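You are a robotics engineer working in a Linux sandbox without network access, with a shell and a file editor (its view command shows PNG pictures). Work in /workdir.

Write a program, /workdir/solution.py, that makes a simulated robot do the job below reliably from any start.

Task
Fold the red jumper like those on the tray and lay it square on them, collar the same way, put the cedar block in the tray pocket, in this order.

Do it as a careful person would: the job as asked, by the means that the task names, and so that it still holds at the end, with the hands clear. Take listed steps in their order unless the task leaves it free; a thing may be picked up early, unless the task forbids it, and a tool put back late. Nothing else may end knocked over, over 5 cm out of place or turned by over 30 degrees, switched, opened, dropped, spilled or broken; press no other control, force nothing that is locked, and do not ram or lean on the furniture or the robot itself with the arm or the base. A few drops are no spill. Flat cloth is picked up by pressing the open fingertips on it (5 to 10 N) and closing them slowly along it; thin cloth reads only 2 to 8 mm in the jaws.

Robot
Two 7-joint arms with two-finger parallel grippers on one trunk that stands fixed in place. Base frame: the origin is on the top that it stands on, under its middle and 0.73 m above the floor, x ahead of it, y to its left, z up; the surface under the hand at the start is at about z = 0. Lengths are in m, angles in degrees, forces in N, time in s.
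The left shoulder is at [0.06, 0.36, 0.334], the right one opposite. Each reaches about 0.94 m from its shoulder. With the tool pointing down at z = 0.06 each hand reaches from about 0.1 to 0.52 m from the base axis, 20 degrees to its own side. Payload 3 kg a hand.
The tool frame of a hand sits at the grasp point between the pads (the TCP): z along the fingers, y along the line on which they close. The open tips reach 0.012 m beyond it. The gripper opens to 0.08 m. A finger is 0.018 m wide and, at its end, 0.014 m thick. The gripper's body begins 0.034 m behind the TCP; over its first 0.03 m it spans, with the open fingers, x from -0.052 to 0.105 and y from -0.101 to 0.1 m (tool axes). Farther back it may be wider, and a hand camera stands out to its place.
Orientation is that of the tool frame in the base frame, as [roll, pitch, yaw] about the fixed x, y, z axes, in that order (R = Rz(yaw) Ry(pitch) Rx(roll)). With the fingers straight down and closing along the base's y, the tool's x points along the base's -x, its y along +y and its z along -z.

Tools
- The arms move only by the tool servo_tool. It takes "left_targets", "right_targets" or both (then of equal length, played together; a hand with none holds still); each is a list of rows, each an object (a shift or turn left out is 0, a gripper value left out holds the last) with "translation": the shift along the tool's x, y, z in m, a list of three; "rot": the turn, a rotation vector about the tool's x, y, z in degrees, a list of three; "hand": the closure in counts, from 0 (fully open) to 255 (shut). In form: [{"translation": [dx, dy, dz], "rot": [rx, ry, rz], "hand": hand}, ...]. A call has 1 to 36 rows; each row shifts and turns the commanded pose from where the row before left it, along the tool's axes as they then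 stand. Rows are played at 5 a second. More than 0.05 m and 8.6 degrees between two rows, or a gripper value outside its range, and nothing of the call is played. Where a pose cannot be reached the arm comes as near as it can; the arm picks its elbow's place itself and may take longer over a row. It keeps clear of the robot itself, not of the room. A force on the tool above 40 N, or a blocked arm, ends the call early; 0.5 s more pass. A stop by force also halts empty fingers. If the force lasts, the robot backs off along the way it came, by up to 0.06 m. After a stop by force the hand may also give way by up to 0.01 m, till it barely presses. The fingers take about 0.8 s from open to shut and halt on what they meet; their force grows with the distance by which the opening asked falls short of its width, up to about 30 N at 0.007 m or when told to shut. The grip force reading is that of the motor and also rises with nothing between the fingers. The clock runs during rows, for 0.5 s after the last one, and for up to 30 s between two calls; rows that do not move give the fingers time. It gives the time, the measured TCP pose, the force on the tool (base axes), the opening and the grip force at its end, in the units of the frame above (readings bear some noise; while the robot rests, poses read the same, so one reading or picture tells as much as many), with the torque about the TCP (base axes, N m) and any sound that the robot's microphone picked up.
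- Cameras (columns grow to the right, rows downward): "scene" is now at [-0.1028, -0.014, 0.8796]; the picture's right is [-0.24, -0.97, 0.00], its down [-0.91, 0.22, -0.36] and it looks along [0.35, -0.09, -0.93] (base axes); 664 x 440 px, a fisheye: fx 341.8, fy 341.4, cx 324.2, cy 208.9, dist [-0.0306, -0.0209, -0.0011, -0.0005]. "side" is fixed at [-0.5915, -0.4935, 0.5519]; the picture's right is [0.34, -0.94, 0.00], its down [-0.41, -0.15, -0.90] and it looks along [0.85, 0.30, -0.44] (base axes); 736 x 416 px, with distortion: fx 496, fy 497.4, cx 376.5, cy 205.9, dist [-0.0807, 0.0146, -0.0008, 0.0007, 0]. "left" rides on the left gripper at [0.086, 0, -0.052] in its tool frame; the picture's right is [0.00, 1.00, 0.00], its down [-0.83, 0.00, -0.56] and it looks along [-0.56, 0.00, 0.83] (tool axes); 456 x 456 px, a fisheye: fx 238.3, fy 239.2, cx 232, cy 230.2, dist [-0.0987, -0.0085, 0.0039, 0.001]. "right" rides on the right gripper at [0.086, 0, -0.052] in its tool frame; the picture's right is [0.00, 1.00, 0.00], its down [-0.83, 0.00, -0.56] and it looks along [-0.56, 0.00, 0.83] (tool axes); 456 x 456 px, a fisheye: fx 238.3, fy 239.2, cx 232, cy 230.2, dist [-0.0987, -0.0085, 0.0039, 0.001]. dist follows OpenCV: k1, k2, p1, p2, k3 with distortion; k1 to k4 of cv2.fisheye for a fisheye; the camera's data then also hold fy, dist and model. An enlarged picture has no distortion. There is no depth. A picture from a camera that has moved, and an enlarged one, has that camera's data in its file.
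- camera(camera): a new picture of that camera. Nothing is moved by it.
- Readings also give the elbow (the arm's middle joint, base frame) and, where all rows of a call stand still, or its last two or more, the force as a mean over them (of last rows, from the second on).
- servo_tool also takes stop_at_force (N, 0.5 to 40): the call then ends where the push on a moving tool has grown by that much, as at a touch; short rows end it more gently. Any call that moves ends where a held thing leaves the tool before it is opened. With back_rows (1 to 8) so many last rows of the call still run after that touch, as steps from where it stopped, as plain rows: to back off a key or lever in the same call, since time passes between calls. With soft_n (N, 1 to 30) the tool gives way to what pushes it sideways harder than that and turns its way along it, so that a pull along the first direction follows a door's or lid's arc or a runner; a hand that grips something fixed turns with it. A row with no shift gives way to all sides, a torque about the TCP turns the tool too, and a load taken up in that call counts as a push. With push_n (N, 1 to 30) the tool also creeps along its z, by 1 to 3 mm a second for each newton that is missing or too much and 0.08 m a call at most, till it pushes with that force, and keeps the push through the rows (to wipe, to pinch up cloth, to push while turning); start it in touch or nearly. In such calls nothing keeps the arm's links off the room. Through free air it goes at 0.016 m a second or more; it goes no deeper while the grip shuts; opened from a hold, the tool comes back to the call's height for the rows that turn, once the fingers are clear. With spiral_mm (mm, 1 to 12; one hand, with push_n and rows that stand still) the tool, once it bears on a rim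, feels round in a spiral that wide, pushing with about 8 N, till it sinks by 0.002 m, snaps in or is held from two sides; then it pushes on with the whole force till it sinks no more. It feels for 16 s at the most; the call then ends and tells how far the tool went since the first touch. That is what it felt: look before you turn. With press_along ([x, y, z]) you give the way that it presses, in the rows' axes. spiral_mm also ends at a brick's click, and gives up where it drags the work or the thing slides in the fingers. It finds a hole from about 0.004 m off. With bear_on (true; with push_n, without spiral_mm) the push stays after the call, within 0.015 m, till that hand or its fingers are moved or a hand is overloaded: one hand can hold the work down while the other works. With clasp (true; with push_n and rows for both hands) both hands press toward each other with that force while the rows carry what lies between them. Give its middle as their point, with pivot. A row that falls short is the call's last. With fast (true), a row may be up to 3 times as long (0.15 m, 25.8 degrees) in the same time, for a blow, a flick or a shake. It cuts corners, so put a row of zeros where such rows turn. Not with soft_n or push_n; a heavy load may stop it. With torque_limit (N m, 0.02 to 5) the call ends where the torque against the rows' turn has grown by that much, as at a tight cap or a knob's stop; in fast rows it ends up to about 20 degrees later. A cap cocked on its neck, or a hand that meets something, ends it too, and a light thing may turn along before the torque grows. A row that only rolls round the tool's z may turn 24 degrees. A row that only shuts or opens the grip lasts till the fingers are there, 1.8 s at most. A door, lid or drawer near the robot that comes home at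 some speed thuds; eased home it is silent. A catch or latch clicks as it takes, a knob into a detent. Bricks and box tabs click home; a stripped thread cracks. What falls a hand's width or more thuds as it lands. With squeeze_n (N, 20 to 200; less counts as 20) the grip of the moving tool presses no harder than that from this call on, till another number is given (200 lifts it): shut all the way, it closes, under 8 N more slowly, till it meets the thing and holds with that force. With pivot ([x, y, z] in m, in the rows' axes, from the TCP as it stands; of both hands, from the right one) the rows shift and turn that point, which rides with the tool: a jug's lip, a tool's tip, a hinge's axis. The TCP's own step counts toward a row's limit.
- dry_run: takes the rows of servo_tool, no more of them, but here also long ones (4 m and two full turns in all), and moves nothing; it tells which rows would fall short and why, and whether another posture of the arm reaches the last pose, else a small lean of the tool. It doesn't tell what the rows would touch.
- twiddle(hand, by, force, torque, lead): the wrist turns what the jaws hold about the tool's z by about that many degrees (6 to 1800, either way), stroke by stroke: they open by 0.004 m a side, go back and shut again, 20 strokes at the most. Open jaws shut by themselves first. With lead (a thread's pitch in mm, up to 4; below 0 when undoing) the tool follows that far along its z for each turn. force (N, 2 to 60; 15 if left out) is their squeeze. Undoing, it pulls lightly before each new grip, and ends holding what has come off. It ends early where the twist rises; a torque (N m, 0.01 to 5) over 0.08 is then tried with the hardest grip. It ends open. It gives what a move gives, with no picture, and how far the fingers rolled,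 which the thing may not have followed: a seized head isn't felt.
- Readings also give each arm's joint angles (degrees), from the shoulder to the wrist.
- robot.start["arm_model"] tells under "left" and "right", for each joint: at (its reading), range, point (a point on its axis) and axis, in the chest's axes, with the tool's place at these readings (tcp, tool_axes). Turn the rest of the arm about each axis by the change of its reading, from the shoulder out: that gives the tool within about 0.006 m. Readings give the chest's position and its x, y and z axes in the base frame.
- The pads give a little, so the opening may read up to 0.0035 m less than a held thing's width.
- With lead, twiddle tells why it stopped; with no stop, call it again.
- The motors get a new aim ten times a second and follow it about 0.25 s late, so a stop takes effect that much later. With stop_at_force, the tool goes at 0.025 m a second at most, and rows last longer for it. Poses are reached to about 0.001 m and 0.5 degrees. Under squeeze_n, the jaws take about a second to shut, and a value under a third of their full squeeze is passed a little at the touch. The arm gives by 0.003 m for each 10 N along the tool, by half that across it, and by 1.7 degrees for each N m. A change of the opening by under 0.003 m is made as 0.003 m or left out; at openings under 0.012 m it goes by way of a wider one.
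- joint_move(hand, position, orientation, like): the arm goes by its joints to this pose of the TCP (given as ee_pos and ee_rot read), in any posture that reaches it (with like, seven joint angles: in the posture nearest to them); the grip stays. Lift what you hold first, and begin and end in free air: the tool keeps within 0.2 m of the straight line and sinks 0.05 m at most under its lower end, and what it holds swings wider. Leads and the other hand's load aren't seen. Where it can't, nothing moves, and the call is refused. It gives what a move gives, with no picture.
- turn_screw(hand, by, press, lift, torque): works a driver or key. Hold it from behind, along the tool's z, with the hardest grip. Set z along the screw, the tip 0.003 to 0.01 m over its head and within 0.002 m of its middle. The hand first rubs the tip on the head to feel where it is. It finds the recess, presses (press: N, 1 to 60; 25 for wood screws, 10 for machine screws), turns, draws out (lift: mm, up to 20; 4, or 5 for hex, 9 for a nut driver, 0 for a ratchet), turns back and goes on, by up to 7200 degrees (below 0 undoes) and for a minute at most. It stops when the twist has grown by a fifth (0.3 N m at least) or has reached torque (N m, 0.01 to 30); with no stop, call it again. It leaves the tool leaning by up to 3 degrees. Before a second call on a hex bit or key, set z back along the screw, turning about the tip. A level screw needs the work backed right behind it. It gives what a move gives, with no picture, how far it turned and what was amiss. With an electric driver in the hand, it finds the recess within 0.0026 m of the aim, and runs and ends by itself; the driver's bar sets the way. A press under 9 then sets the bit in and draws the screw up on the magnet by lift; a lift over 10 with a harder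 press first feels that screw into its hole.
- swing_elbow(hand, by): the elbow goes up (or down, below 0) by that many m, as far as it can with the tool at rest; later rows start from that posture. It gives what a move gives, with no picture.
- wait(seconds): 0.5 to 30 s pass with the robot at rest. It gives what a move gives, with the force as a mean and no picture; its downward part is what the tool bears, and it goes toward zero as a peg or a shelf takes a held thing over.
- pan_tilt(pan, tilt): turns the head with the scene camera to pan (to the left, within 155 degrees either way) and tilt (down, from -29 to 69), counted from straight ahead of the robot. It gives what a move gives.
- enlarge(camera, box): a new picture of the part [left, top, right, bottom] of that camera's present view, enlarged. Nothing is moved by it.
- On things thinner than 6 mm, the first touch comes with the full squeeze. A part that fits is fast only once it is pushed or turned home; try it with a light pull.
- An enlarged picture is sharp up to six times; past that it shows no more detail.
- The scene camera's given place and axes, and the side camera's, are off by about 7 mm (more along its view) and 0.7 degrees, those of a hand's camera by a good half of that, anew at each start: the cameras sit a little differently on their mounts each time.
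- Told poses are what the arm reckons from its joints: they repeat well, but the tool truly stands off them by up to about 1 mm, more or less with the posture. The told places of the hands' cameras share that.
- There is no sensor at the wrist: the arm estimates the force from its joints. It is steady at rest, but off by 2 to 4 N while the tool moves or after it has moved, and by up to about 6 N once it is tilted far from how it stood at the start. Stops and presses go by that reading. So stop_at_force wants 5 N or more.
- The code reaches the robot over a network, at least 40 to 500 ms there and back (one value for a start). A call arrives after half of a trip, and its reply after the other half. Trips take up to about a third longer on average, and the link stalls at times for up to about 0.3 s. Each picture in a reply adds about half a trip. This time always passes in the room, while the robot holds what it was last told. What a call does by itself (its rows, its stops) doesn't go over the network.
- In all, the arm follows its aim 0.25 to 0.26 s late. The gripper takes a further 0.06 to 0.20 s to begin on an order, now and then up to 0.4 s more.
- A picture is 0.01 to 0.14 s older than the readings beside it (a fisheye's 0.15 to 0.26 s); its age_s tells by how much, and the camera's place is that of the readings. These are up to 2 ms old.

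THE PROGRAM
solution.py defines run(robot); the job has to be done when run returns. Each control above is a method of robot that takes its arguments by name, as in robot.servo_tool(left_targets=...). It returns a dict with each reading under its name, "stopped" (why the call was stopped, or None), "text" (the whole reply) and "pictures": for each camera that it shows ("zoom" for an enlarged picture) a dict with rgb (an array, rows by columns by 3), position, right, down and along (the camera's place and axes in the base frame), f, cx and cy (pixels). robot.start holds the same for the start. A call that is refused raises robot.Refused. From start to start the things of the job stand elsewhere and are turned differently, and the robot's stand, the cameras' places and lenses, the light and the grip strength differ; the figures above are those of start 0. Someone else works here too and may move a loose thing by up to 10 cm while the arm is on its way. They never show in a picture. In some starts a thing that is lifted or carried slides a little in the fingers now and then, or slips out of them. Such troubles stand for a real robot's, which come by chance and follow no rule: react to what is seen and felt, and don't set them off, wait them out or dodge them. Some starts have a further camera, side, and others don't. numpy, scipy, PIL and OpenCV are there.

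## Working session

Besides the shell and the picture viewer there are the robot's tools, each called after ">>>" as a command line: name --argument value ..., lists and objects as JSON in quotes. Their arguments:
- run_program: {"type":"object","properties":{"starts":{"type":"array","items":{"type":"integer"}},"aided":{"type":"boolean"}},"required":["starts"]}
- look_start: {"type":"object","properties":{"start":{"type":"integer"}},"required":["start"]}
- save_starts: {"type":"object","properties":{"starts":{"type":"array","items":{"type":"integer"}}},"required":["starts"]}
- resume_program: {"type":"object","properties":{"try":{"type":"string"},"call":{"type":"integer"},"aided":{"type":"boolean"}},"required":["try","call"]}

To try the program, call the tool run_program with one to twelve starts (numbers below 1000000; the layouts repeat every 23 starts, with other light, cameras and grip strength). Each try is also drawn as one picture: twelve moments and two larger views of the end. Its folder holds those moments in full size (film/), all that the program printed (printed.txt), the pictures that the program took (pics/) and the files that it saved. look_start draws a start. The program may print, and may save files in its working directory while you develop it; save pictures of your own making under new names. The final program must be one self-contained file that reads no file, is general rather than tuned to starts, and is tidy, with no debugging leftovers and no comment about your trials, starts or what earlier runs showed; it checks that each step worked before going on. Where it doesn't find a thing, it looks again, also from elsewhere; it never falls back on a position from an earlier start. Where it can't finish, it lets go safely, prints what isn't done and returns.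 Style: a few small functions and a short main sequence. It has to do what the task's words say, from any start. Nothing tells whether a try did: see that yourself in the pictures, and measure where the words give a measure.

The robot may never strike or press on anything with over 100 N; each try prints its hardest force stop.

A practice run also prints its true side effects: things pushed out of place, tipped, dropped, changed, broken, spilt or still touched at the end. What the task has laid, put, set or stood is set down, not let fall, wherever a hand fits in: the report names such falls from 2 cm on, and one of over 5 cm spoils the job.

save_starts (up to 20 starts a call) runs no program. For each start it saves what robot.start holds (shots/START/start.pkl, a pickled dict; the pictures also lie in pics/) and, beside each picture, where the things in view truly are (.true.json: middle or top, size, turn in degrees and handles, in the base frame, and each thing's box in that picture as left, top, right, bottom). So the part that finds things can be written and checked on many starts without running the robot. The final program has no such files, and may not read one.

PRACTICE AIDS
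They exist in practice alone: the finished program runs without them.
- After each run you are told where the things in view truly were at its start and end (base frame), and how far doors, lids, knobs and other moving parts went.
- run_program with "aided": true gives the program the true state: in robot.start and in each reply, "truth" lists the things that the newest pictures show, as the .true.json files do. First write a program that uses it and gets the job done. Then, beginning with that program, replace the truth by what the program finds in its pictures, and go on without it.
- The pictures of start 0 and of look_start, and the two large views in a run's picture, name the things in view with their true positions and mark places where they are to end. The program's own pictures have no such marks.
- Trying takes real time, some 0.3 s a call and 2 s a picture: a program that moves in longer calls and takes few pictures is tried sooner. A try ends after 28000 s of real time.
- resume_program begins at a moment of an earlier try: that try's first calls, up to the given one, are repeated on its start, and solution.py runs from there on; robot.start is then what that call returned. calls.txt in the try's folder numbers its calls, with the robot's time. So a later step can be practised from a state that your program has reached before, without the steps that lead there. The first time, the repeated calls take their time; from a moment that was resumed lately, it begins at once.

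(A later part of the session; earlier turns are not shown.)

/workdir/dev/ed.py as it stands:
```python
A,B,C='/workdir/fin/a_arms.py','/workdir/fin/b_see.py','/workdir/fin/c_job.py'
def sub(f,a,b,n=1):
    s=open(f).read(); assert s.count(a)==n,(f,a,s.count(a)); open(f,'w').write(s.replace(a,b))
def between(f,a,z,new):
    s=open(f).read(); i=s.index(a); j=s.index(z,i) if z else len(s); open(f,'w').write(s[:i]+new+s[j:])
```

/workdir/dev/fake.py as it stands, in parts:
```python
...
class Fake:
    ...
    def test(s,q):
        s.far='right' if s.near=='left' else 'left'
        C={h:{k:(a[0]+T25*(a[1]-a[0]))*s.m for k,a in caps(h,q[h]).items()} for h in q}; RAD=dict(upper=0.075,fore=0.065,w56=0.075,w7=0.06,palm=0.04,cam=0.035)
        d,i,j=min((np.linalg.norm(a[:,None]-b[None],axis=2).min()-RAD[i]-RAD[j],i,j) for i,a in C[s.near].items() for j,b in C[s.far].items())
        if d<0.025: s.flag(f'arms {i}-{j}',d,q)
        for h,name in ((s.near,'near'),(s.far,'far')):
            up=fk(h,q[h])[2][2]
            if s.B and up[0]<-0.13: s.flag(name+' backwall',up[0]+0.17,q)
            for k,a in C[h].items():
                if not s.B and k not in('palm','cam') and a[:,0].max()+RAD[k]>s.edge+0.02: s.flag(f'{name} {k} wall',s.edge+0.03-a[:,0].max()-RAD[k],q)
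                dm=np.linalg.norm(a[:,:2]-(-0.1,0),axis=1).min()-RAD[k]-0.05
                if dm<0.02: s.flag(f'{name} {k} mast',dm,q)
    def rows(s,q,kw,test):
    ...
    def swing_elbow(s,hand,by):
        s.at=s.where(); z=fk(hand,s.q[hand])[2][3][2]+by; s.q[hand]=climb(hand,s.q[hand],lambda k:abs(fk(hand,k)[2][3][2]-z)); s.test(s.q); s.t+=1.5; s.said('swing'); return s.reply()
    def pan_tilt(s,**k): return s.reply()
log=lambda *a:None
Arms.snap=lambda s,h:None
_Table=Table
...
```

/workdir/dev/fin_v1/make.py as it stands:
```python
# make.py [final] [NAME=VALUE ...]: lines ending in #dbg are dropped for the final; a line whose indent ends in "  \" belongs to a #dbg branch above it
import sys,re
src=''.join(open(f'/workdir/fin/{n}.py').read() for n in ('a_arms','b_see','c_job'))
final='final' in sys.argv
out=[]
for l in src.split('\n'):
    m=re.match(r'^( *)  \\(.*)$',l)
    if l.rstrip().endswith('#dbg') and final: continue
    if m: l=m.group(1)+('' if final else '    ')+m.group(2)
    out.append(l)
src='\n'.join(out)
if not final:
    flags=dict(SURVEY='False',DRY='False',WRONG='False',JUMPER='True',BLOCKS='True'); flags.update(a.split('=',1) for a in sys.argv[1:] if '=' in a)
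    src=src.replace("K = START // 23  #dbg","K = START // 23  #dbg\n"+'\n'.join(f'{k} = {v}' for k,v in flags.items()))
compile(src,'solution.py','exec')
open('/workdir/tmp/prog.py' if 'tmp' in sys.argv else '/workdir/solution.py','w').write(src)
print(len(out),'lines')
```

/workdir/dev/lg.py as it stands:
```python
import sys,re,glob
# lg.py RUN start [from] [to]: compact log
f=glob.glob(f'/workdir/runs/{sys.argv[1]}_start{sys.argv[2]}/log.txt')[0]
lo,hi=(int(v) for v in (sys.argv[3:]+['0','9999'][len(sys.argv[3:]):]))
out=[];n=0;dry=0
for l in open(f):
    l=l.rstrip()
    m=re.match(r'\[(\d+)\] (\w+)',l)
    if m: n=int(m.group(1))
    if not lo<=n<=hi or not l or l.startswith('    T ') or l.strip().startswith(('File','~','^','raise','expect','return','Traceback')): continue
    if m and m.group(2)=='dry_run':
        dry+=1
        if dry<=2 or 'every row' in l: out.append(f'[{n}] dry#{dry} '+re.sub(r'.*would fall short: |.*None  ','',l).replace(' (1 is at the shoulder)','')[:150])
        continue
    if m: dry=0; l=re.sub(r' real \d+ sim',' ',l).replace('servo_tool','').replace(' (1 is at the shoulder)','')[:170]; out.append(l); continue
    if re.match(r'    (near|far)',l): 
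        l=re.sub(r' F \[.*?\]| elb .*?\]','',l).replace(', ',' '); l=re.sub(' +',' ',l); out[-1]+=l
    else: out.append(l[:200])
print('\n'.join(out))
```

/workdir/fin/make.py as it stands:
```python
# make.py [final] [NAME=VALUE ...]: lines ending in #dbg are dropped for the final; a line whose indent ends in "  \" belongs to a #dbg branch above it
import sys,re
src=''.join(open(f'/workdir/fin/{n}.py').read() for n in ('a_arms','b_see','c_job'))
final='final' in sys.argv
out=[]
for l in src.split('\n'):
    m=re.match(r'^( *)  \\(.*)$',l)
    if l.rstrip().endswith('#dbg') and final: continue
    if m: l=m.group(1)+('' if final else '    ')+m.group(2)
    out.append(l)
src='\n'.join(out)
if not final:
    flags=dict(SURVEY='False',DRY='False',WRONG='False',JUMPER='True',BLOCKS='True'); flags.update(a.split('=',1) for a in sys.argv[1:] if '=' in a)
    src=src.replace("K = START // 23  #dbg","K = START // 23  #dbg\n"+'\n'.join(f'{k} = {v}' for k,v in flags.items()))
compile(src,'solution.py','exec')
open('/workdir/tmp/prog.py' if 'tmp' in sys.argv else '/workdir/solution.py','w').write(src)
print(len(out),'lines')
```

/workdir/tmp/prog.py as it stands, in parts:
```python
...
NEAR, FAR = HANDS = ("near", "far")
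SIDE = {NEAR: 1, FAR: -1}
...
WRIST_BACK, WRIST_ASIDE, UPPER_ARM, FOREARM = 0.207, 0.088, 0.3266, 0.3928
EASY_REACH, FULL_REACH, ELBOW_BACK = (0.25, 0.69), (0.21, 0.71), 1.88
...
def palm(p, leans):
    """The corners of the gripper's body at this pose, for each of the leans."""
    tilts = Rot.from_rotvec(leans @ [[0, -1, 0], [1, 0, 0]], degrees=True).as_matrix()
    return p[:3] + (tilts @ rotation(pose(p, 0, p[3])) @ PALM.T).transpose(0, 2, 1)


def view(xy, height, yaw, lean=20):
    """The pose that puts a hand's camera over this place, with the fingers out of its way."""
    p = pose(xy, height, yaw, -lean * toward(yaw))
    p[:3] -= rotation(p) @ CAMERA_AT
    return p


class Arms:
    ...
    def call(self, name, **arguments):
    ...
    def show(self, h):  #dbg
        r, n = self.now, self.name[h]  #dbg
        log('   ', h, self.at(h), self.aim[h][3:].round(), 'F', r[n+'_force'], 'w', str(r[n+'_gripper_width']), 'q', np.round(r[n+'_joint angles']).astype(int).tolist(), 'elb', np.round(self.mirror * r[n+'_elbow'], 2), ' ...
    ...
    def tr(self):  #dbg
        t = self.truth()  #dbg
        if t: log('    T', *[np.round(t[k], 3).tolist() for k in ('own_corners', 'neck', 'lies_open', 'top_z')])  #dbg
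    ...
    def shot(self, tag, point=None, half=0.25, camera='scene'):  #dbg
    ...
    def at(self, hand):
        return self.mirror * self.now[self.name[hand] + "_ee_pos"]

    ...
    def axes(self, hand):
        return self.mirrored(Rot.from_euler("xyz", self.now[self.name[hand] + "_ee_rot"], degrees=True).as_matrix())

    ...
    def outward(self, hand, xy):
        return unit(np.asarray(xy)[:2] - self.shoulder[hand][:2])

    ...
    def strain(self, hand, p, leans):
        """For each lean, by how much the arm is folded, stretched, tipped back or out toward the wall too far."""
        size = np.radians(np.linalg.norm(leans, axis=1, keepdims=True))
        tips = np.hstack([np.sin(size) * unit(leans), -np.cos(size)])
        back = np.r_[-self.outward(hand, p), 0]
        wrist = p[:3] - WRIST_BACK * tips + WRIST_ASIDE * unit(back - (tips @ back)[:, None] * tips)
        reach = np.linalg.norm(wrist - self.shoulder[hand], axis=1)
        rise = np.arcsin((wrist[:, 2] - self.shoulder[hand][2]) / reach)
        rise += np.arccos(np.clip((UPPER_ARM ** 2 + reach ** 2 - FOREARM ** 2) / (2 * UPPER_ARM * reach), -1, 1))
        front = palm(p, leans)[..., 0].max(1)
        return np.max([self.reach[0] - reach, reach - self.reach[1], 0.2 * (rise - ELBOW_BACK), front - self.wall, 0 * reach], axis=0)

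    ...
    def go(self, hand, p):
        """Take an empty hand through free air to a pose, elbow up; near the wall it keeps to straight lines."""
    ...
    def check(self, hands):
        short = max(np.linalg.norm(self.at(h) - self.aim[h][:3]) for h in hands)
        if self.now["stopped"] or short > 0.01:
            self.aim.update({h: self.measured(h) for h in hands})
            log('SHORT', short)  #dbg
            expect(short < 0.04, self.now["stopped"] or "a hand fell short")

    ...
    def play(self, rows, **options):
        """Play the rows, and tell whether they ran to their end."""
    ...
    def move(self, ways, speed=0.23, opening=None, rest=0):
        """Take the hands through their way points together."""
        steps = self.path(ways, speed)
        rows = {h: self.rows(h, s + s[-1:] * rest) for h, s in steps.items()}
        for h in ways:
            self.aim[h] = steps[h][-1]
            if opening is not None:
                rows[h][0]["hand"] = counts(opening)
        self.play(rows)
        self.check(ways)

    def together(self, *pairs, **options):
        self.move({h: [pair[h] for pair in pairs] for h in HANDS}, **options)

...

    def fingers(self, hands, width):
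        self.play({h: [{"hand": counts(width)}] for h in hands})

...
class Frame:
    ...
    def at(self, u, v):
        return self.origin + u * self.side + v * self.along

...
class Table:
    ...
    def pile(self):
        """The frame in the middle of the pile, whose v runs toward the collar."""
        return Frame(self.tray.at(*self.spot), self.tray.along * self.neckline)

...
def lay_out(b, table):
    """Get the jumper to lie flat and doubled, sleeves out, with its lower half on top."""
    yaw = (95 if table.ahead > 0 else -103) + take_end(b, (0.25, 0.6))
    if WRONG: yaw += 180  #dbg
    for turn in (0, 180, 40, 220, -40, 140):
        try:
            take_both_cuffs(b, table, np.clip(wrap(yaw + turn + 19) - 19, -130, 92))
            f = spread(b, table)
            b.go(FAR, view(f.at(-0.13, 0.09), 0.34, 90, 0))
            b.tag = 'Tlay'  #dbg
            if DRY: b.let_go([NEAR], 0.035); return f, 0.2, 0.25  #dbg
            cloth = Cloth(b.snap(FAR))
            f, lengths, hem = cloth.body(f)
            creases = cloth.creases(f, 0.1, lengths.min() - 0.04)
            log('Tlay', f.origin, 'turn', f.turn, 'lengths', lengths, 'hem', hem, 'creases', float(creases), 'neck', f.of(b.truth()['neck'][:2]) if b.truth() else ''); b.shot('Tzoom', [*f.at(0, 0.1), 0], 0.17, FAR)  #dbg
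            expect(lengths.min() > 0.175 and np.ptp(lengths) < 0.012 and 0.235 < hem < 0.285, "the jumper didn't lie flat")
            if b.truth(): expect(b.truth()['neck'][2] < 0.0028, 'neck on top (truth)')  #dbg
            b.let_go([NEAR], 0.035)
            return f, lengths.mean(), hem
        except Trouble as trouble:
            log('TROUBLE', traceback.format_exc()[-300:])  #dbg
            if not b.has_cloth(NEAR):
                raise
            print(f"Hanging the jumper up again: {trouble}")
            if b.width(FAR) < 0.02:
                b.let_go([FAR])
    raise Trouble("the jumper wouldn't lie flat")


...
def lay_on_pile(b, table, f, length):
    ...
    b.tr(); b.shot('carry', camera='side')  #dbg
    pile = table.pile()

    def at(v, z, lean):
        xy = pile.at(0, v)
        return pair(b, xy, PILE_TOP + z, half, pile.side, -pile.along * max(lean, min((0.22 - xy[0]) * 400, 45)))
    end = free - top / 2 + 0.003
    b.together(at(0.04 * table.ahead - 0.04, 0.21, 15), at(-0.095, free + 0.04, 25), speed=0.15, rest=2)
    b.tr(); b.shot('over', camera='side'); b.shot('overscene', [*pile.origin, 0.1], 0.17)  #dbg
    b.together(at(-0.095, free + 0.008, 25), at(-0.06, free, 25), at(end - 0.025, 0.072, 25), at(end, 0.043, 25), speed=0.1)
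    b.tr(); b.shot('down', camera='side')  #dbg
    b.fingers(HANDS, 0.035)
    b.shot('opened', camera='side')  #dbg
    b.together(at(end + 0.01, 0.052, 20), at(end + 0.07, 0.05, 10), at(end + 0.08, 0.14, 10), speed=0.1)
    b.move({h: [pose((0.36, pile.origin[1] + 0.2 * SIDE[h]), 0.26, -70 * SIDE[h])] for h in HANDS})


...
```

```bash
cd /workdir; sed -i "s|^Arms.snap=lambda s,h:None|Arms.snap=Arms.show=lambda s,h:None|" dev/fake.py; export OMP_NUM_THREADS=1; time python3 dev/fake.py 0,2 2>&1 | tail -40
```

```text
== 0 A t=262 pile [ 0.21 -0.04] 21
  park_block:843/take_block:810 near palm mast -0.005 [[0.01, 0.12, 0.08], [0.28, -0.66, 0.3]]
  park_block:843/take_block:818 near palm mast -0.004 [[0.01, 0.12, 0.06], [0.28, -0.66, 0.3]]
  park_block:843/take_block:819 near palm mast -0.003 [[0.01, 0.12, 0.04], [0.28, -0.66, 0.3]]
  park_block:843/take_block:820 near palm mast -0.001 [[0.01, 0.12, 0.02], [0.28, -0.66, 0.3]]
  park_block:843/take_block:822 near palm mast -0.005 [[0.01, 0.12, 0.08], [0.28, -0.66, 0.3]]
  level_hem:692/search:525 near w7 wall -0.002 [[0.51, 0.38, 0.34], [0.4, -0.28, 0.24]]
  lay_on_pile:735/search:525 near w7 wall -0.002 [[0.51, 0.38, 0.34], [0.4, -0.28, 0.24]]
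  lay_on_pile:748/pinch:537 arms w56-w7 0.001 [[0.39, 0.45, 0.12], [0.39, 0.31, 0.11]]
  lay_on_pile:748/pinch:539 arms w56-w7 -0.012 [[0.39, 0.45, 0.06], [0.39, 0.31, 0.06]]
  lay_on_pile:748/pinch:540 arms w56-w7 -0.009 [[0.39, 0.45, 0.02], [0.39, 0.31, 0.02]]
  lay_on_pile:749 arms w56-w7 -0.013 [[0.4, 0.45, 0.04], [0.4, 0.31, 0.04]]
== 2 B t=198 pile [ 0.32 -0.04] -174
  lay_on_pile:763 near short -0.022 [[0.2, 0.02, 0.19], [0.22, -0.12, 0.19]]
  lay_on_pile:764 near short -0.089 [[0.36, 0.17, 0.21], [0.35, -0.23, 0.26]]
Not done: a hand fell short
real	0m4.442s
user	0m7.250s
sys	0m0.077s
```

```bash
cd /workdir; export OMP_NUM_THREADS=1; sed -i "s|if dm<0.02: s.flag|if dm<0.02 and not ('block' in s.at and k in('palm','cam','w7')): s.flag|" dev/fake.py; time python3 dev/fake.py all > tmp/f.txt 2>&1; cat > dev/fs.py <<'E'
import re,collections
D=collections.OrderedDict(); n=None
for l in open('/workdir/tmp/f.txt'):
    if l.startswith('=='): n=l.split()[1]+l.split()[2]; continue
    m=re.match(r'  (\S+) (.*?) (-?\d\.\d+) (.*)',l)
    if not m: D.setdefault((l.strip()[:80],''),[]).append((0,n,'')); continue
    D.setdefault((m[1],m[2]),[]).append((float(m[3]),n,m[4]))
for k,v in sorted(D.items(),key=lambda kv:[int(x) for x in re.findall(r':(\d+)',kv[0][0])]): v.sort(); print(*k,v[0][0],v[0][2],'|',' '.join(x[1] for x in v))
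E
python3 dev/fs.py; grep "==" tmp/f.txt | cut -c4- | tr '\n' ';'
```

```text
near short -0.066 [[0.41, 0.31, 0.1], [0.26, -0.12, 0.22]]  0  | 3B
Not done: a hand fell short  0  | 19B 19B 19B 19B 19B
lay_out:655 arms upper-w7 -0.1 [[0.51, 0.73, 0.03], [0.42, 0.35, 0.29]] | 16A
lay_out:657 arms upper-w7 -0.1 [[0.51, 0.73, 0.03], [0.42, 0.35, 0.29]] | 16A
lay_out:657 arms fore-w7 -0.093 [[0.51, 0.73, 0.07], [0.42, 0.35, 0.29]] | 16A
lay_out:657 arms upper-w56 -0.092 [[0.51, 0.73, 0.12], [0.42, 0.35, 0.29]] | 16A
level_hem:682 arms upper-w56 -0.092 [[0.51, 0.73, 0.12], [0.42, 0.35, 0.29]] | 16A
level_hem:682 arms fore-w7 -0.093 [[0.51, 0.73, 0.12], [0.41, 0.35, 0.27]] | 16A
level_hem:682 arms upper-w7 -0.117 [[0.51, 0.73, 0.12], [0.38, 0.34, 0.2]] | 16A
level_hem:683/pinch:537 arms upper-w7 -0.018 [[0.48, 0.73, 0.14], [0.32, 0.28, 0.11]] | 16A
level_hem:692/search:525 near w7 wall -0.002 [[0.51, 0.38, 0.34], [0.4, -0.28, 0.24]] | 0A 10A 11A 13A 14A 16A 18A 1A 20A 21A 22A 4A 5A 7A 9A
lay_on_pile:735/search:525 near w7 wall -0.002 [[0.51, 0.38, 0.34], [0.4, -0.28, 0.24]] | 0A 10A 11A 13A 14A 16A 18A 1A 20A 21A 22A 4A 5A 7A 9A
lay_on_pile:748/pinch:537 arms w56-w7 -0.005 [[0.39, 0.46, 0.12], [0.39, 0.32, 0.11]] | 16A 14A 20A 9A 1A 21A 7A 10A 13A 0A 11A 22A 4A 5A 18A
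lay_on_pile:748/pinch:539 arms w56-w7 -0.013 [[0.4, 0.45, 0.06], [0.4, 0.31, 0.06]] | 14A 1A 20A 21A 7A 9A 0A 10A 11A 13A 16A 18A 22A 4A 5A
lay_on_pile:748/pinch:540 arms w56-w7 -0.009 [[0.39, 0.45, 0.02], [0.39, 0.31, 0.02]] | 0A 10A 11A 13A 14A 16A 18A 1A 20A 21A 22A 4A 5A 7A 9A
lay_on_pile:749 arms w56-w7 -0.014 [[0.41, 0.45, 0.04], [0.41, 0.31, 0.04]] | 14A 1A 20A 21A 9A 0A 10A 11A 13A 16A 18A 22A 4A 5A 7A
lay_on_pile:759 near short -0.098 [[0.27, 0.01, 0.16], [0.27, -0.11, 0.11]] | 19B 3B 12B 8B 6B 15B
lay_on_pile:759 arms w7-w7 -0.004 [[0.25, 0.01, 0.14], [0.26, -0.11, 0.1]] | 19B
lay_on_pile:759 near backwall -0.013 [[0.24, 0.01, 0.12], [0.26, -0.11, 0.1]] | 19B
lay_on_pile:761 arms w7-w7 0.001 [[0.24, 0.01, 0.12], [0.26, -0.11, 0.1]] | 19B
lay_on_pile:761 near backwall -0.013 [[0.24, 0.01, 0.12], [0.26, -0.11, 0.1]] | 19B
lay_on_pile:763 near short -0.036 [[0.22, 0.03, 0.18], [0.22, -0.11, 0.19]] | 6B 17B 2B 15B
lay_on_pile:763 arms w7-w7 -0.033 [[0.24, 0.01, 0.12], [0.26, -0.11, 0.1]] | 19B
lay_on_pile:764 near short -0.092 [[0.36, 0.16, 0.21], [0.35, -0.25, 0.26]] | 15B 6B 17B 2B
face_jumper:869/search:523 near backwall -0.013 [[0.34, 0.4, 0.3], [0.48, 0.09, 0.32]] | 19B
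face_jumper:869/search:525 near backwall -0.013 [[0.34, 0.4, 0.3], [0.4, -0.28, 0.24]] | 19B
0 A t=262 pile [ 0.21 -0.04] 21;1 A t=256 pile [ 0.19 -0.09] -0;4 A t=259 pile [ 0.22 -0.06] -1;5 A t=256 pile [0.21 0.02] 3;7 A t=260 pile [0.19 0.01] 2;9 A t=260 pile [ 0.17 -0.01] 1;10 A t=262 pile [ 0.21 -0.07] -26;11 A t=260 pile [ 0.21 -0.11] 20;13 A t=257 pile [0.21 0.04] -7;14 A t=260 pile [0.22 0.06] -12;16 A t=260 pile [0.22 0.08] -12;18 A t=263 pile [ 0.2  -0.09] -21;20 A t=265 pile [ 0.2 -0.1] 15;21 A t=263 pile [0.21 0.01] -13;22 A t=257 pile [ 0.2  -0.03] 3;2 B t=198 pile [ 0.32 -0.04] -174;3 B t=199 pile [ 0.29 -0.05] 173;6 B t=194 pile [ 0.33 -0.05] 176;8 B t=233 pile [ 0.29 -0.13] 178;12 B t=232 pile [ 0.31 -0.08] 175;15 B t=191 pile [ 0.31 -0.06] -170;17 B t=189 pile [ 0.33 -0.04] 178;19 B t=234 pile [ 0.29 -0.05] 177;
real	0m42.623s
user	1m22.102s
sys	0m0.214s
```

```bash
cd /workdir; grep -n "" tmp/prog.py | sed -n '733,766p' | cut -c1-170 | grep -v "#dbg"
```

```text
733:    """Take the bundle by its collar end with both hands and turn it over onto the pile."""
735:    cloth = search(b, NEAR, f.at(0, 0.09), lambda pic: Cloth(pic, 0.012))
738:        u, v = f.of(cloth.points).T
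739:        sides = span(u[(v > 0.07) & (v < 0.12)])
740:        top = min(np.mean([span(v[np.abs(u - at) < 0.015])[1] for at in (-0.06, 0.06)]), length + 0.008)
742:    half, bite = 0.07, 0.07
744:    free = top + 0.003 - bite
745:    spots = {h: b.stance(h, f.at(sides.mean() + SIDE[h] * half, free + bite / 2), 0.028, f.turn - 90 * SIDE[h], [0]) for h in HANDS}
746:    for h in HANDS:
747:        spots[h][4:] += -10 * SIDE[h] * f.side - 8 * f.along
748:    pinch(b, spots, bite, rows=10)
749:    b.together(*[pair(b, f.at(sides.mean(), free + v), z, half, f.side) for v, z in ((0.005, 0.1), (-0.035, 0.2), (-0.015, 0.27))], speed=0.13)
751:    pile = table.pile()
752:
753:    def at(v, z, lean):
754:        xy = pile.at(0, v)
755:        return pair(b, xy, PILE_TOP + z, half, pile.side, -pile.along * max(lean, min((0.22 - xy[0]) * 400, 45)))
756:    end = free - top / 2 + 0.003
757:    b.together(at(0.04 * table.ahead - 0.04, 0.21, 15), at(-0.095, free + 0.04, 25), speed=0.15, rest=2)
759:    b.together(at(-0.095, free + 0.008, 25), at(-0.06, free, 25), at(end - 0.025, 0.072, 25), at(end, 0.043, 25), speed=0.1)
761:    b.fingers(HANDS, 0.035)
763:    b.together(at(end + 0.01, 0.052, 20), at(end + 0.07, 0.05, 10), at(end + 0.08, 0.14, 10), speed=0.1)
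764:    b.move({h: [pose((0.36, pile.origin[1] + 0.2 * SIDE[h]), 0.26, -70 * SIDE[h])] for h in HANDS})
765:
766:
```

```bash
cd /workdir; export OMP_NUM_THREADS=1; S='b.together(at(-0.095, free + 0.008, 25)=>[b.call("swing_elbow",hand=b.name[h],by=0.3) for h in HANDS]; b.together(at(-0.095, free + 0.008, 25)'; V=1 F=lay_on python3 dev/fake.py 3 "$S" | grep lay_on | tail -14 | cut -c1-200;  V=1 F=lay_on python3 dev/fake.py 9 "$S" | grep lay_on | tail -18| cut -c1-200
```

```text
  lay_on_pile:763 arms w56-w7 -0.046 [[0.28, 0.02, 0.1], [0.26, -0.12, 0.1]]
joint lay_on_pile:735/search:525 [0.39 0.27 0.34] [ 16 -24  -3 139   4  84  13] [ 0.4  -0.28  0.24] [ 13 -28   0 161   0  46 -57]
joint lay_on_pile:748/pinch:537 [0.38 0.34 0.12] [   6   -7   -4  164   19   32 -105] [ 0.4  -0.28  0.24] [ 13 -28   0 161   0  46 -57]
joint lay_on_pile:748/pinch:537 [0.38 0.34 0.12] [   6   -7   -4  164   19   32 -105] [0.38 0.2  0.12] [ 50  31   9 109  13  36 -43]
servo lay_on_pile:748/pinch:539 [0.38 0.34 0.02] [   6   15    1  160   41   16 -124] [0.38 0.2  0.02] [ 50  43   9 107  13  27 -45]
servo lay_on_pile:748/pinch:540 [0.38 0.34 0.02] [   6   15    1  160   41   16 -124] [0.38 0.2  0.02] [ 50  43   9 107  13  27 -45]
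servo lay_on_pile:749 [0.33 0.34 0.27] [  5 -33  -6 158   7  75 -93] [0.33 0.2  0.27] [ 44  18  15 106  21  60 -42]
servo lay_on_pile:757 [0.4 0.  0.2] [ 18  -3  31 155  14   0 -62] [ 0.38 -0.13  0.21] [ 14 -21  24 167 -17  16 -29]
swing lay_on_pile:759 [0.4 0.  0.2] [ 45  -2   2 155   2   0 -52] [ 0.38 -0.13  0.21] [ 14 -21  24 167 -17  16 -29]
swing lay_on_pile:759 [0.4 0.  0.2] [ 45  -2   2 155   2   0 -52] [ 0.38 -0.13  0.2 ] [ 33 -19   1 165 -37  20 -16]
servo lay_on_pile:759 [0.28 0.02 0.1 ] [ 149   36  -74  158  164   34 -168] [ 0.26 -0.12  0.1 ] [ 40  -2  21 164 -61  40  33]
servo lay_on_pile:761 [0.28 0.02 0.1 ] [ 149   36  -74  158  164   34 -168] [ 0.26 -0.12  0.1 ] [ 40  -2  21 164 -61  40  33]
servo lay_on_pile:763 [0.2  0.03 0.2 ] [ 98 -26 -43 166  30  31 -66] [ 0.18 -0.11  0.2 ] [ 52 -27   3 166  21  57 -42]
servo lay_on_pile:764 [0.36 0.15 0.26] [ 56 -28 -21 156 -13  51 -25] [ 0.36 -0.25  0.26] [ 28 -32  -8 160  -5  60 -46]
  lay_on_pile:735/search:525 near w7 wall -0.002 [[0.52, 0.38, 0.34], [0.4, -0.28, 0.24]]
  lay_on_pile:748/pinch:537 arms w56-w7 -0.004 [[0.4, 0.45, 0.12], [0.4, 0.31, 0.11]]
  lay_on_pile:748/pinch:539 arms w56-w7 -0.013 [[0.4, 0.45, 0.06], [0.4, 0.31, 0.06]]
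  lay_on_pile:748/pinch:540 arms w56-w7 -0.009 [[0.4, 0.45, 0.02], [0.4, 0.31, 0.02]]
  lay_on_pile:749 arms w56-w7 -0.014 [[0.41, 0.45, 0.04], [0.41, 0.31, 0.04]]
```

```bash
cd /workdir; for s in 5 24 33 50 62 35; do echo "## $s $(ls runs/020_start$s/*.pkl | sed 's/.*_//; s/.pkl//' | tail -9 | tr '\n' ' ')"; n=$(ls runs/020_start$s/*_carry.pkl 2>/dev/null | sed 's/.*\///; s/_.*//; s/^0*//'); [ -n "$n" ] && python3 dev/lg.py 020 $s $((n-3)) $((n+9)) | grep -E "near|meet" | cut -c1-230; done; grep -n "def lay_on_pile" -A42 dev/core.py | cut -c1-190
```

```text
## 5 scene heap hang hangscene trail T Tlay end end 
## 24 scene heap hang hangscene trail T end end 
## 33 peel two carry carryscene over down downscene end end 
[78]   198.3 near [0.352 0.321 0.027] [-89. -5. 11.] w 0.0693 q [31 13 -23 166 -31 10 -50] far [0.356 0.178 0.023] [91. 8. 10.] w 0.0703 q [43 40 15 116 -40 15 0]
[79]   202.3 near [0.351 0.322 0.026] [-89. -5. 11.] w 0.0067 q [31 13 -24 166 -31 10 -50] far [0.357 0.179 0.023] [91. 8. 10.] w 0.0103 q [44 40 14 116 -40 14 0]
[80]   206.2 near [0.402 0.322 0.279] [-89. -2. -10.] w 0.0065 q [3 -32 -1 158 12 57 -93] far [0.406 0.179 0.278] [91. -3. 10.] w 0.0097 q [14 21 46 108 -10 50 -29]
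[83]   212.2 near [0.15 0.045 0.222] [-116. -49. -19.] w 0.0061 q [38 -16 12 159 55 73 -101] far [ 0.087 -0.086 0.221] [ 64. -41. -1.] w 0.0088 q [22 -35 42 163 52 84 -37] ELBOWBACK
[85]   216.6 near [ 0.281 -0.019 0.097] [-116. -7. -41.] w 0.0053 q [41 10 15 149 112 28 -168] far [ 0.217 -0.148 0.098] [ 64. 2. -24.] w 0.0084 q [-11 -23 82 167 20 40 -16]
[88]   223.5 near [ 0.281 -0.019 0.098] [-116. -7. -41.] w 0.0401 q [41 10 15 149 112 28 -168] far [ 0.218 -0.148 0.097] [ 64. 2. -24.] w 0.0395 q [-11 -24 82 167 20 40 -16]
[89]   226.8  ['left hand out of reach, approached as far as the arm can: row 4 (row 4: the arm would meet the other arm; short by 0.01 m and 2.0 degrees)'] near [ 0.288 -0.023 0.162] [-116. -19. -29.] w 0.0401 q [-39 16 95 153 66
## 50 trail T Tlay open hem peel peel end end 
## 62 scene heap hang hangscene trail end end 
## 35 two carry carryscene over down downscene final finalside end 
[78]   179.3 near [0.408 0.319 0.02 ] [-90. -8. -10.] w 0.0694 q [3 18 5 156 36 16 -117] far [0.408 0.179 0.02 ] [90. -8. 10.] w 0.0704 q [50 43 6 106 18 28 -51]
[79]   182.7 near [0.408 0.319 0.021] [-90. -8. -10.] w 0.0109 q [4 17 5 156 36 17 -117] far [0.407 0.18 0.021] [90. -8. 10.] w 0.0113 q [50 43 7 106 18 28 -51]
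[80]   186.4 near [0.357 0.321 0.276] [-90. -15. -10.] w 0.0105 q [0 -33 2 157 12 70 -94] far [0.357 0.177 0.276] [ 90. -15. 10.] w 0.0106 q [49 15 8 109 18 58 -42]
[83]   191.0 near [ 0.415 -0.012 0.234] [-95. -1. -10.] w 0.0105 q [14 0 31 137 13 38 -60] far [ 0.405 -0.156 0.234] [85. 1. 10.] w 0.0106 q [37 -19 -9 157 10 38 -64]
[85]   195.2 near [0.265 0.002 0.097] [-95. -3. -35.] w 0.0105 q [8 13 52 150 116 13 -152] far [ 0.252 -0.141 0.096] [ 85. -2. -15.] w 0.0106 q [40 -6 11 167 -14 31 -21]
[88]   197.0 near [0.266 0.002 0.097] [-95. -3. -35.] w 0.0395 q [9 13 52 150 118 12 -154] far [ 0.252 -0.141 0.096] [ 85. -2. -15.] w 0.0396 q [40 -6 11 167 -14 31 -21]
[89]   199.1 near [0.258 0.003 0.197] [-95. -16. -22.] w 0.0395 q [3 -19 53 155 63 47 -89] far [ 0.245 -0.141 0.197] [ 85. -14. -3.] w 0.0398 q [46 -27 0 166 10 54 -46]
[90]   201.9 far [ 0.431 -0.347 0.23 ] [115. -8. 18.] w 0.0398 q [40 -23 -46 152 2 54 -118] near [0.419 0.14 0.3 ] [-70. 0. 0.] w 0.0395 q [-24 -32 52 143 29 61 -61]
```

```bash
cd /workdir; export OMP_NUM_THREADS=1; python3 - <<'E'
exec(open('/workdir/dev/ed.py').read())
sub(A,"    def fingers(self, hands, width):",'''    def elbows_up(self, hands):
        for hand in hands:
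            with suppress(Trouble):
                self.call("swing_elbow", hand=self.name[hand], by=0.25)
            self.show(hand)  #dbg

    def fingers(self, hands, width):''')
sub(C,"            b.go(FAR, view(f.at(-0.13, 0.09), 0.34, 90, 0))\n","            b.elbows_up([NEAR])\n            b.go(FAR, view(f.at(-0.16, 0.09), 0.34, 90, -10))\n")
sub(C,"        spots[h][4:] += -10 * SIDE[h] * f.side - 8 * f.along\n","        spots[h][4:] += (5 if h == NEAR else 18) * f.side - 8 * f.along\n")
sub(C,"z, half, f.side) for v, z in ((0.005","z, half, f.side, (-12, 5)) for v, z in ((0.005")
sub(C,"-pile.along * max(lean, min((0.22 - xy[0]) * 400, 45)))","-pile.along * max(lean, min((0.22 - xy[0]) * 400, 45)) * (table.ahead > 0))")
sub(C,"    b.tr(); b.shot('over', camera='side')","    b.elbows_up(HANDS)\n    b.tr(); b.shot('over', camera='side')")
E
python3 fin/make.py tmp DRY=True;  python3 dev/fake.py all > tmp/f.txt 2>&1; python3 dev/fs.py
```

```text
912 lines
lay_out:662 arms upper-w7 -0.067 [[0.51, 0.73, 0.03], [0.42, 0.33, 0.3]] | 16A
lay_out:664 arms upper-w7 -0.067 [[0.51, 0.73, 0.03], [0.42, 0.33, 0.3]] | 16A
level_hem:689 arms upper-w7 -0.065 [[0.51, 0.73, 0.12], [0.39, 0.32, 0.23]] | 16A
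level_hem:699/search:531 near w7 wall -0.002 [[0.51, 0.38, 0.34], [0.4, -0.28, 0.24]] | 0A 10A 11A 13A 14A 16A 18A 1A 20A 21A 22A 4A 5A 7A 9A
lay_on_pile:742/search:531 near w7 wall -0.002 [[0.51, 0.38, 0.34], [0.4, -0.28, 0.24]] | 0A 10A 11A 13A 14A 16A 18A 1A 20A 21A 22A 4A 5A 7A 9A
lay_on_pile:755/pinch:543 arms w7-w7 -0.014 [[0.33, 0.27, 0.12], [0.33, 0.13, 0.12]] | 8B 17B 6B
lay_on_pile:755/pinch:545 arms w7-w7 -0.014 [[0.33, 0.27, 0.09], [0.33, 0.13, 0.09]] | 8B 17B 6B
lay_on_pile:755/pinch:546 arms w7-w7 -0.014 [[0.33, 0.27, 0.02], [0.33, 0.13, 0.02]] | 8B 17B 6B
face_jumper:877/search:529 near backwall -0.013 [[0.34, 0.4, 0.3], [0.48, 0.09, 0.32]] | 19B
face_jumper:877/search:531 near backwall -0.013 [[0.34, 0.4, 0.3], [0.4, -0.28, 0.24]] | 19B
```

```bash
cd /workdir; export OMP_NUM_THREADS=1; V=1 python3 dev/fake.py 16 | grep -E "spread|lay_out:66" | cut -c1-200 | head -8;  V=1 python3 dev/fake.py 8 | grep -E "^(joint|servo|swing) lay_on" | cut -c1-200;  V=1 python3 dev/fake.py 19 | head -3 | cut -c1-200; grep "^table" runs/023_start16/log.txt runs/025_start14/log.txt runs/025_start13/log.txt
```

```text
servo lay_out:660/spread:632 [0.42 0.7  0.4 ] [-129  -44   67  118   40   84   17] [0.42 0.08 0.4 ] [ 43  -6   4 120  18  52 -52]
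servo lay_out:660/spread:634 [0.24 0.71 0.34] [-124  -49   52  143   38   75   -3] [0.24 0.08 0.34] [ 50 -18  16 139  12  50 -32]
servo lay_out:660/spread:636 [0.24 0.78 0.34] [-136  -37   61  133   34   71   -2] [0.24 0.01 0.34] [ 50 -30  12 149  14  53 -37]
servo lay_out:660/spread:643 [0.55 0.74 0.04] [-164  -60  121  116  109   56  -16] [0.55 0.04 0.05] [ 67  44 -32 120 -40 -11  -1]
servo lay_out:660/spread:648 [0.51 0.73 0.03] [-159  -70  115  112   78   60    9] [0.51 0.05 0.03] [ 13  42  26 116 -26  21 -34]
servo lay_out:660/spread:649 [0.51 0.73 0.03] [-159  -70  115  112   78   60    9] [0.51 0.05 0.03] [ 13  42  26 116 -26  21 -34]
servo lay_out:660/spread:649 [0.51 0.73 0.03] [-159  -70  115  112   78   60    9] [0.51 0.05 0.11] [  6  32  35 119 -19  29 -37]
swing lay_out:661 [0.51 0.73 0.03] [-164  -61  123  112   70   52   11] [0.51 0.05 0.11] [  6  32  35 119 -19  29 -37]
joint lay_on_pile:742/search:531 [0.34 0.2  0.34] [ 30 -29  -5 144   6  83  25] [ 0.4  -0.28  0.24] [ 13 -28   0 161   0  46 -57]
joint lay_on_pile:755/pinch:543 [0.33 0.27 0.12] [ 19  -8   7 164 -25  44 -43] [ 0.4  -0.28  0.24] [ 13 -28   0 161   0  46 -57]
joint lay_on_pile:755/pinch:543 [0.33 0.27 0.12] [ 19  -8   7 164 -25  44 -43] [0.33 0.13 0.12] [ 44  20  16 131  31  20 -60]
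servo lay_on_pile:755/pinch:545 [0.33 0.27 0.02] [ 18  14   3 160 -43  30 -27] [0.33 0.13 0.02] [ 42  35  19 127  34  10 -66]
servo lay_on_pile:755/pinch:546 [0.33 0.27 0.02] [ 18  14   3 160 -43  30 -27] [0.33 0.13 0.02] [ 42  35  19 127  34  10 -66]
servo lay_on_pile:756 [0.28 0.27 0.27] [  8 -33   9 157   9  85 -79] [0.28 0.13 0.27] [ 29   4  27 128  45  56 -62]
servo lay_on_pile:764 [ 0.39 -0.06  0.21] [ 20   6  31 135   6  32 -46] [ 0.38 -0.2   0.21] [ 12 -23  13 164  24  36 -83]
swing lay_on_pile:765 [ 0.39 -0.06  0.21] [ 29   6  23 135   8  32 -47] [ 0.38 -0.2   0.21] [ 12 -23  13 164  24  36 -83]
swing lay_on_pile:765 [ 0.39 -0.06  0.21] [ 29   6  23 135   8  32 -47] [ 0.38 -0.2   0.2 ] [ 24 -23   0 165  16  35 -77]
servo lay_on_pile:767 [ 0.27 -0.06  0.1 ] [ 21  17  36 141  48  31 -79] [ 0.26 -0.2   0.1 ] [ 29  -7   4 167  20  43 -73]
servo lay_on_pile:769 [ 0.27 -0.06  0.1 ] [ 21  17  36 141  48  31 -79] [ 0.26 -0.2   0.1 ] [ 29  -7   4 167  20  43 -73]
servo lay_on_pile:771 [ 0.19 -0.06  0.2 ] [  13  -14   52  156   97   46 -106] [ 0.18 -0.2   0.2 ] [ 37 -30  15 167   9  74 -45]
servo lay_on_pile:772 [0.36 0.07 0.26] [-14 -30  57 147  31  55 -49] [ 0.36 -0.33  0.26] [ 14 -32  -8 159  -4  65 -61]
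servo face_jumper:877/search:529 [0.34 0.4  0.3 ] [  5 -50 -12 165 -10  66   2] [0.4  0.09 0.32] [ 45   3   7 117   0  60  53]
servo face_jumper:877/search:529 [0.34 0.4  0.3 ] [  5 -50 -12 165 -10  66   2] [ 0.4  -0.28  0.24] [ 33 -29 -21 161 -14  48 -46]
joint face_jumper:877/search:529 [0.34 0.4  0.3 ] [  5 -50 -12 165 -10  66   2] [ 0.4  -0.28  0.24] [ 13 -28   0 161   0  46 -57]
runs/023_start16/log.txt:table 0.627 rim 0.193 pile [0.219 0.087] [ 0.979 -0.204] [0.175 0.19 ]
runs/025_start14/log.txt:table 0.634 rim 0.189 pile [0.223 0.071] [ 0.975 -0.224] [0.184 0.188]
runs/025_start13/log.txt:table 0.627 rim 0.148 pile [0.209 0.038] [ 0.992 -0.125] [0.179 0.185]Traceback (most recent call last):
  File "/workdir/dev/fake.py", line 108, in <module>
    for o in pool.imap(sim,L): print(o,flush=True)
                               ~~~~~^^^^^^^^^^^^^^
BrokenPipeError: [Errno 32] Broken pipe
Exception ignored on flushing sys.stdout:
BrokenPipeError: [Errno 32] Broken pipe
```

```bash
cd /workdir; export OMP_NUM_THREADS=1; python3 - <<'E'
exec(open('/workdir/dev/ed.py').read())
between(A,"    def elbows_up","    def fingers",'''    def mind_elbow(self, hand):
        """Bring the elbow back up if it has drifted sideways."""
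        ahead = self.outward(hand, self.at(hand) - WRIST_BACK * self.axes(hand)[:, 2])
        elbow = self.mirror * self.now[self.name[hand] + "_elbow"] - self.shoulder[hand]
        if abs(ahead[0] * elbow[1] - ahead[1] * elbow[0]) > 0.11 and self.reach == EASY_REACH:
            with suppress(Trouble):
                self.call("swing_elbow", hand=self.name[hand], by=0.25)
            self.show(hand)  #dbg

''')
sub(A,"        self.play(rows)\n        self.check(ways)\n","        self.play(rows)\n        self.check(ways)\n        for h in ways:\n            self.mind_elbow(h)\n")
sub(C,"            b.elbows_up([NEAR])\n","")
sub(C,"    b.elbows_up(HANDS)\n","")
sub(C,"(5 if h == NEAR else 18) * f.side","(10 * (table.ahead > 0) - 8 * SIDE[h]) * f.side")
E
sed -i "s|s.t+=1.5; s.said('swing')|s.t+=1.5; s.flag('SWING '+('near' if hand==s.near else 'far'),0,s.q); s.said('swing')|" dev/fake.py
python3 fin/make.py tmp DRY=True;  python3 dev/fake.py all > tmp/f.txt 2>&1; python3 dev/fs.py
```

```text
915 lines
take_both_cuffs:617/trail:605 SWING near 0.0 [[0.46, 0.67, 0.42], [0.4, -0.28, 0.24]] | 11A 16A 22A
lay_out:665/spread:637 SWING near 0.0 [[0.42, 0.69, 0.4], [0.42, 0.07, 0.4]] | 0A 7A 9A
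lay_out:665/spread:639 SWING near 0.0 [[0.24, 0.7, 0.34], [0.24, 0.06, 0.34]] | 20A
level_hem:703/search:536 near w7 wall -0.002 [[0.51, 0.38, 0.34], [0.4, -0.28, 0.24]] | 0A 10A 11A 13A 14A 16A 18A 1A 20A 21A 22A 4A 5A 7A 9A
lay_on_pile:746/search:536 near w7 wall -0.002 [[0.51, 0.38, 0.34], [0.4, -0.28, 0.24]] | 0A 10A 11A 13A 14A 16A 18A 1A 20A 21A 22A 4A 5A 7A 9A
lay_on_pile:759/pinch:548 arms w7-w7 0.002 [[0.33, 0.27, 0.12], [0.33, 0.13, 0.12]] | 8B
lay_on_pile:759/pinch:550 arms w56-w7 0.008 [[0.38, 0.35, 0.02], [0.38, 0.21, 0.02]] | 2B 15B 19B 3B 16A
lay_on_pile:759/pinch:550 arms w7-w7 0.002 [[0.33, 0.27, 0.09], [0.33, 0.13, 0.09]] | 8B
lay_on_pile:759/pinch:551 arms w56-w7 0.008 [[0.38, 0.35, 0.02], [0.38, 0.21, 0.02]] | 2B 15B 19B 3B
lay_on_pile:759/pinch:551 arms w7-w7 0.005 [[0.33, 0.27, 0.02], [0.33, 0.13, 0.02]] | 8B
lay_on_pile:774 SWING near 0.0 [[0.23, 0.03, 0.2], [0.23, -0.11, 0.2]] | 17B 6B 8B
lay_on_pile:775 SWING near 0.0 [[0.36, 0.16, 0.26], [0.36, -0.24, 0.26]] | 0A 15B
face_jumper:880/search:534 SWING far 0.0 [[0.4, 0.45, 0.29], [0.4, -0.28, 0.24]] | 13A
face_jumper:880/search:534 near backwall -0.013 [[0.34, 0.4, 0.3], [0.48, 0.09, 0.32]] | 19B
face_jumper:880/search:536 near backwall -0.013 [[0.34, 0.4, 0.3], [0.4, -0.28, 0.24]] | 19B
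```

```bash
cd /workdir; export OMP_NUM_THREADS=1; python3 - <<'E'
exec(open('/workdir/dev/ed.py').read())
sub(C,"(10 * (table.ahead > 0) - 8 * SIDE[h]) * f.side","(11 * (table.ahead > 0) - 9 * SIDE[h]) * f.side")
sub(A,"front = palm(p, leans)[..., 0].max(1)","front = np.maximum(palm(p, leans)[..., 0].max(1), p[0] - 0.26 * tips[:, 0] + 0.06)")
E
python3 fin/make.py tmp DRY=True;  python3 dev/fake.py all > tmp/f.txt 2>&1; python3 dev/fs.py | grep -v SWING; python3 fin/make.py "WRONG=K==3"
```

```text
915 lines
lay_on_pile:759/pinch:548 arms w7-w7 0.01 [[0.33, 0.27, 0.12], [0.33, 0.13, 0.12]] | 8B
lay_on_pile:759/pinch:550 arms w56-w7 0.011 [[0.38, 0.34, 0.02], [0.38, 0.2, 0.02]] | 15B 2B
lay_on_pile:759/pinch:550 arms w7-w7 0.011 [[0.33, 0.27, 0.09], [0.33, 0.13, 0.09]] | 8B
lay_on_pile:759/pinch:551 arms w56-w7 0.011 [[0.38, 0.34, 0.02], [0.38, 0.2, 0.02]] | 15B 2B
face_jumper:880/search:534 near backwall -0.013 [[0.34, 0.4, 0.3], [0.48, 0.09, 0.32]] | 19B
face_jumper:880/search:536 near backwall -0.013 [[0.34, 0.4, 0.3], [0.4, -0.28, 0.24]] | 19B
915 lines
```

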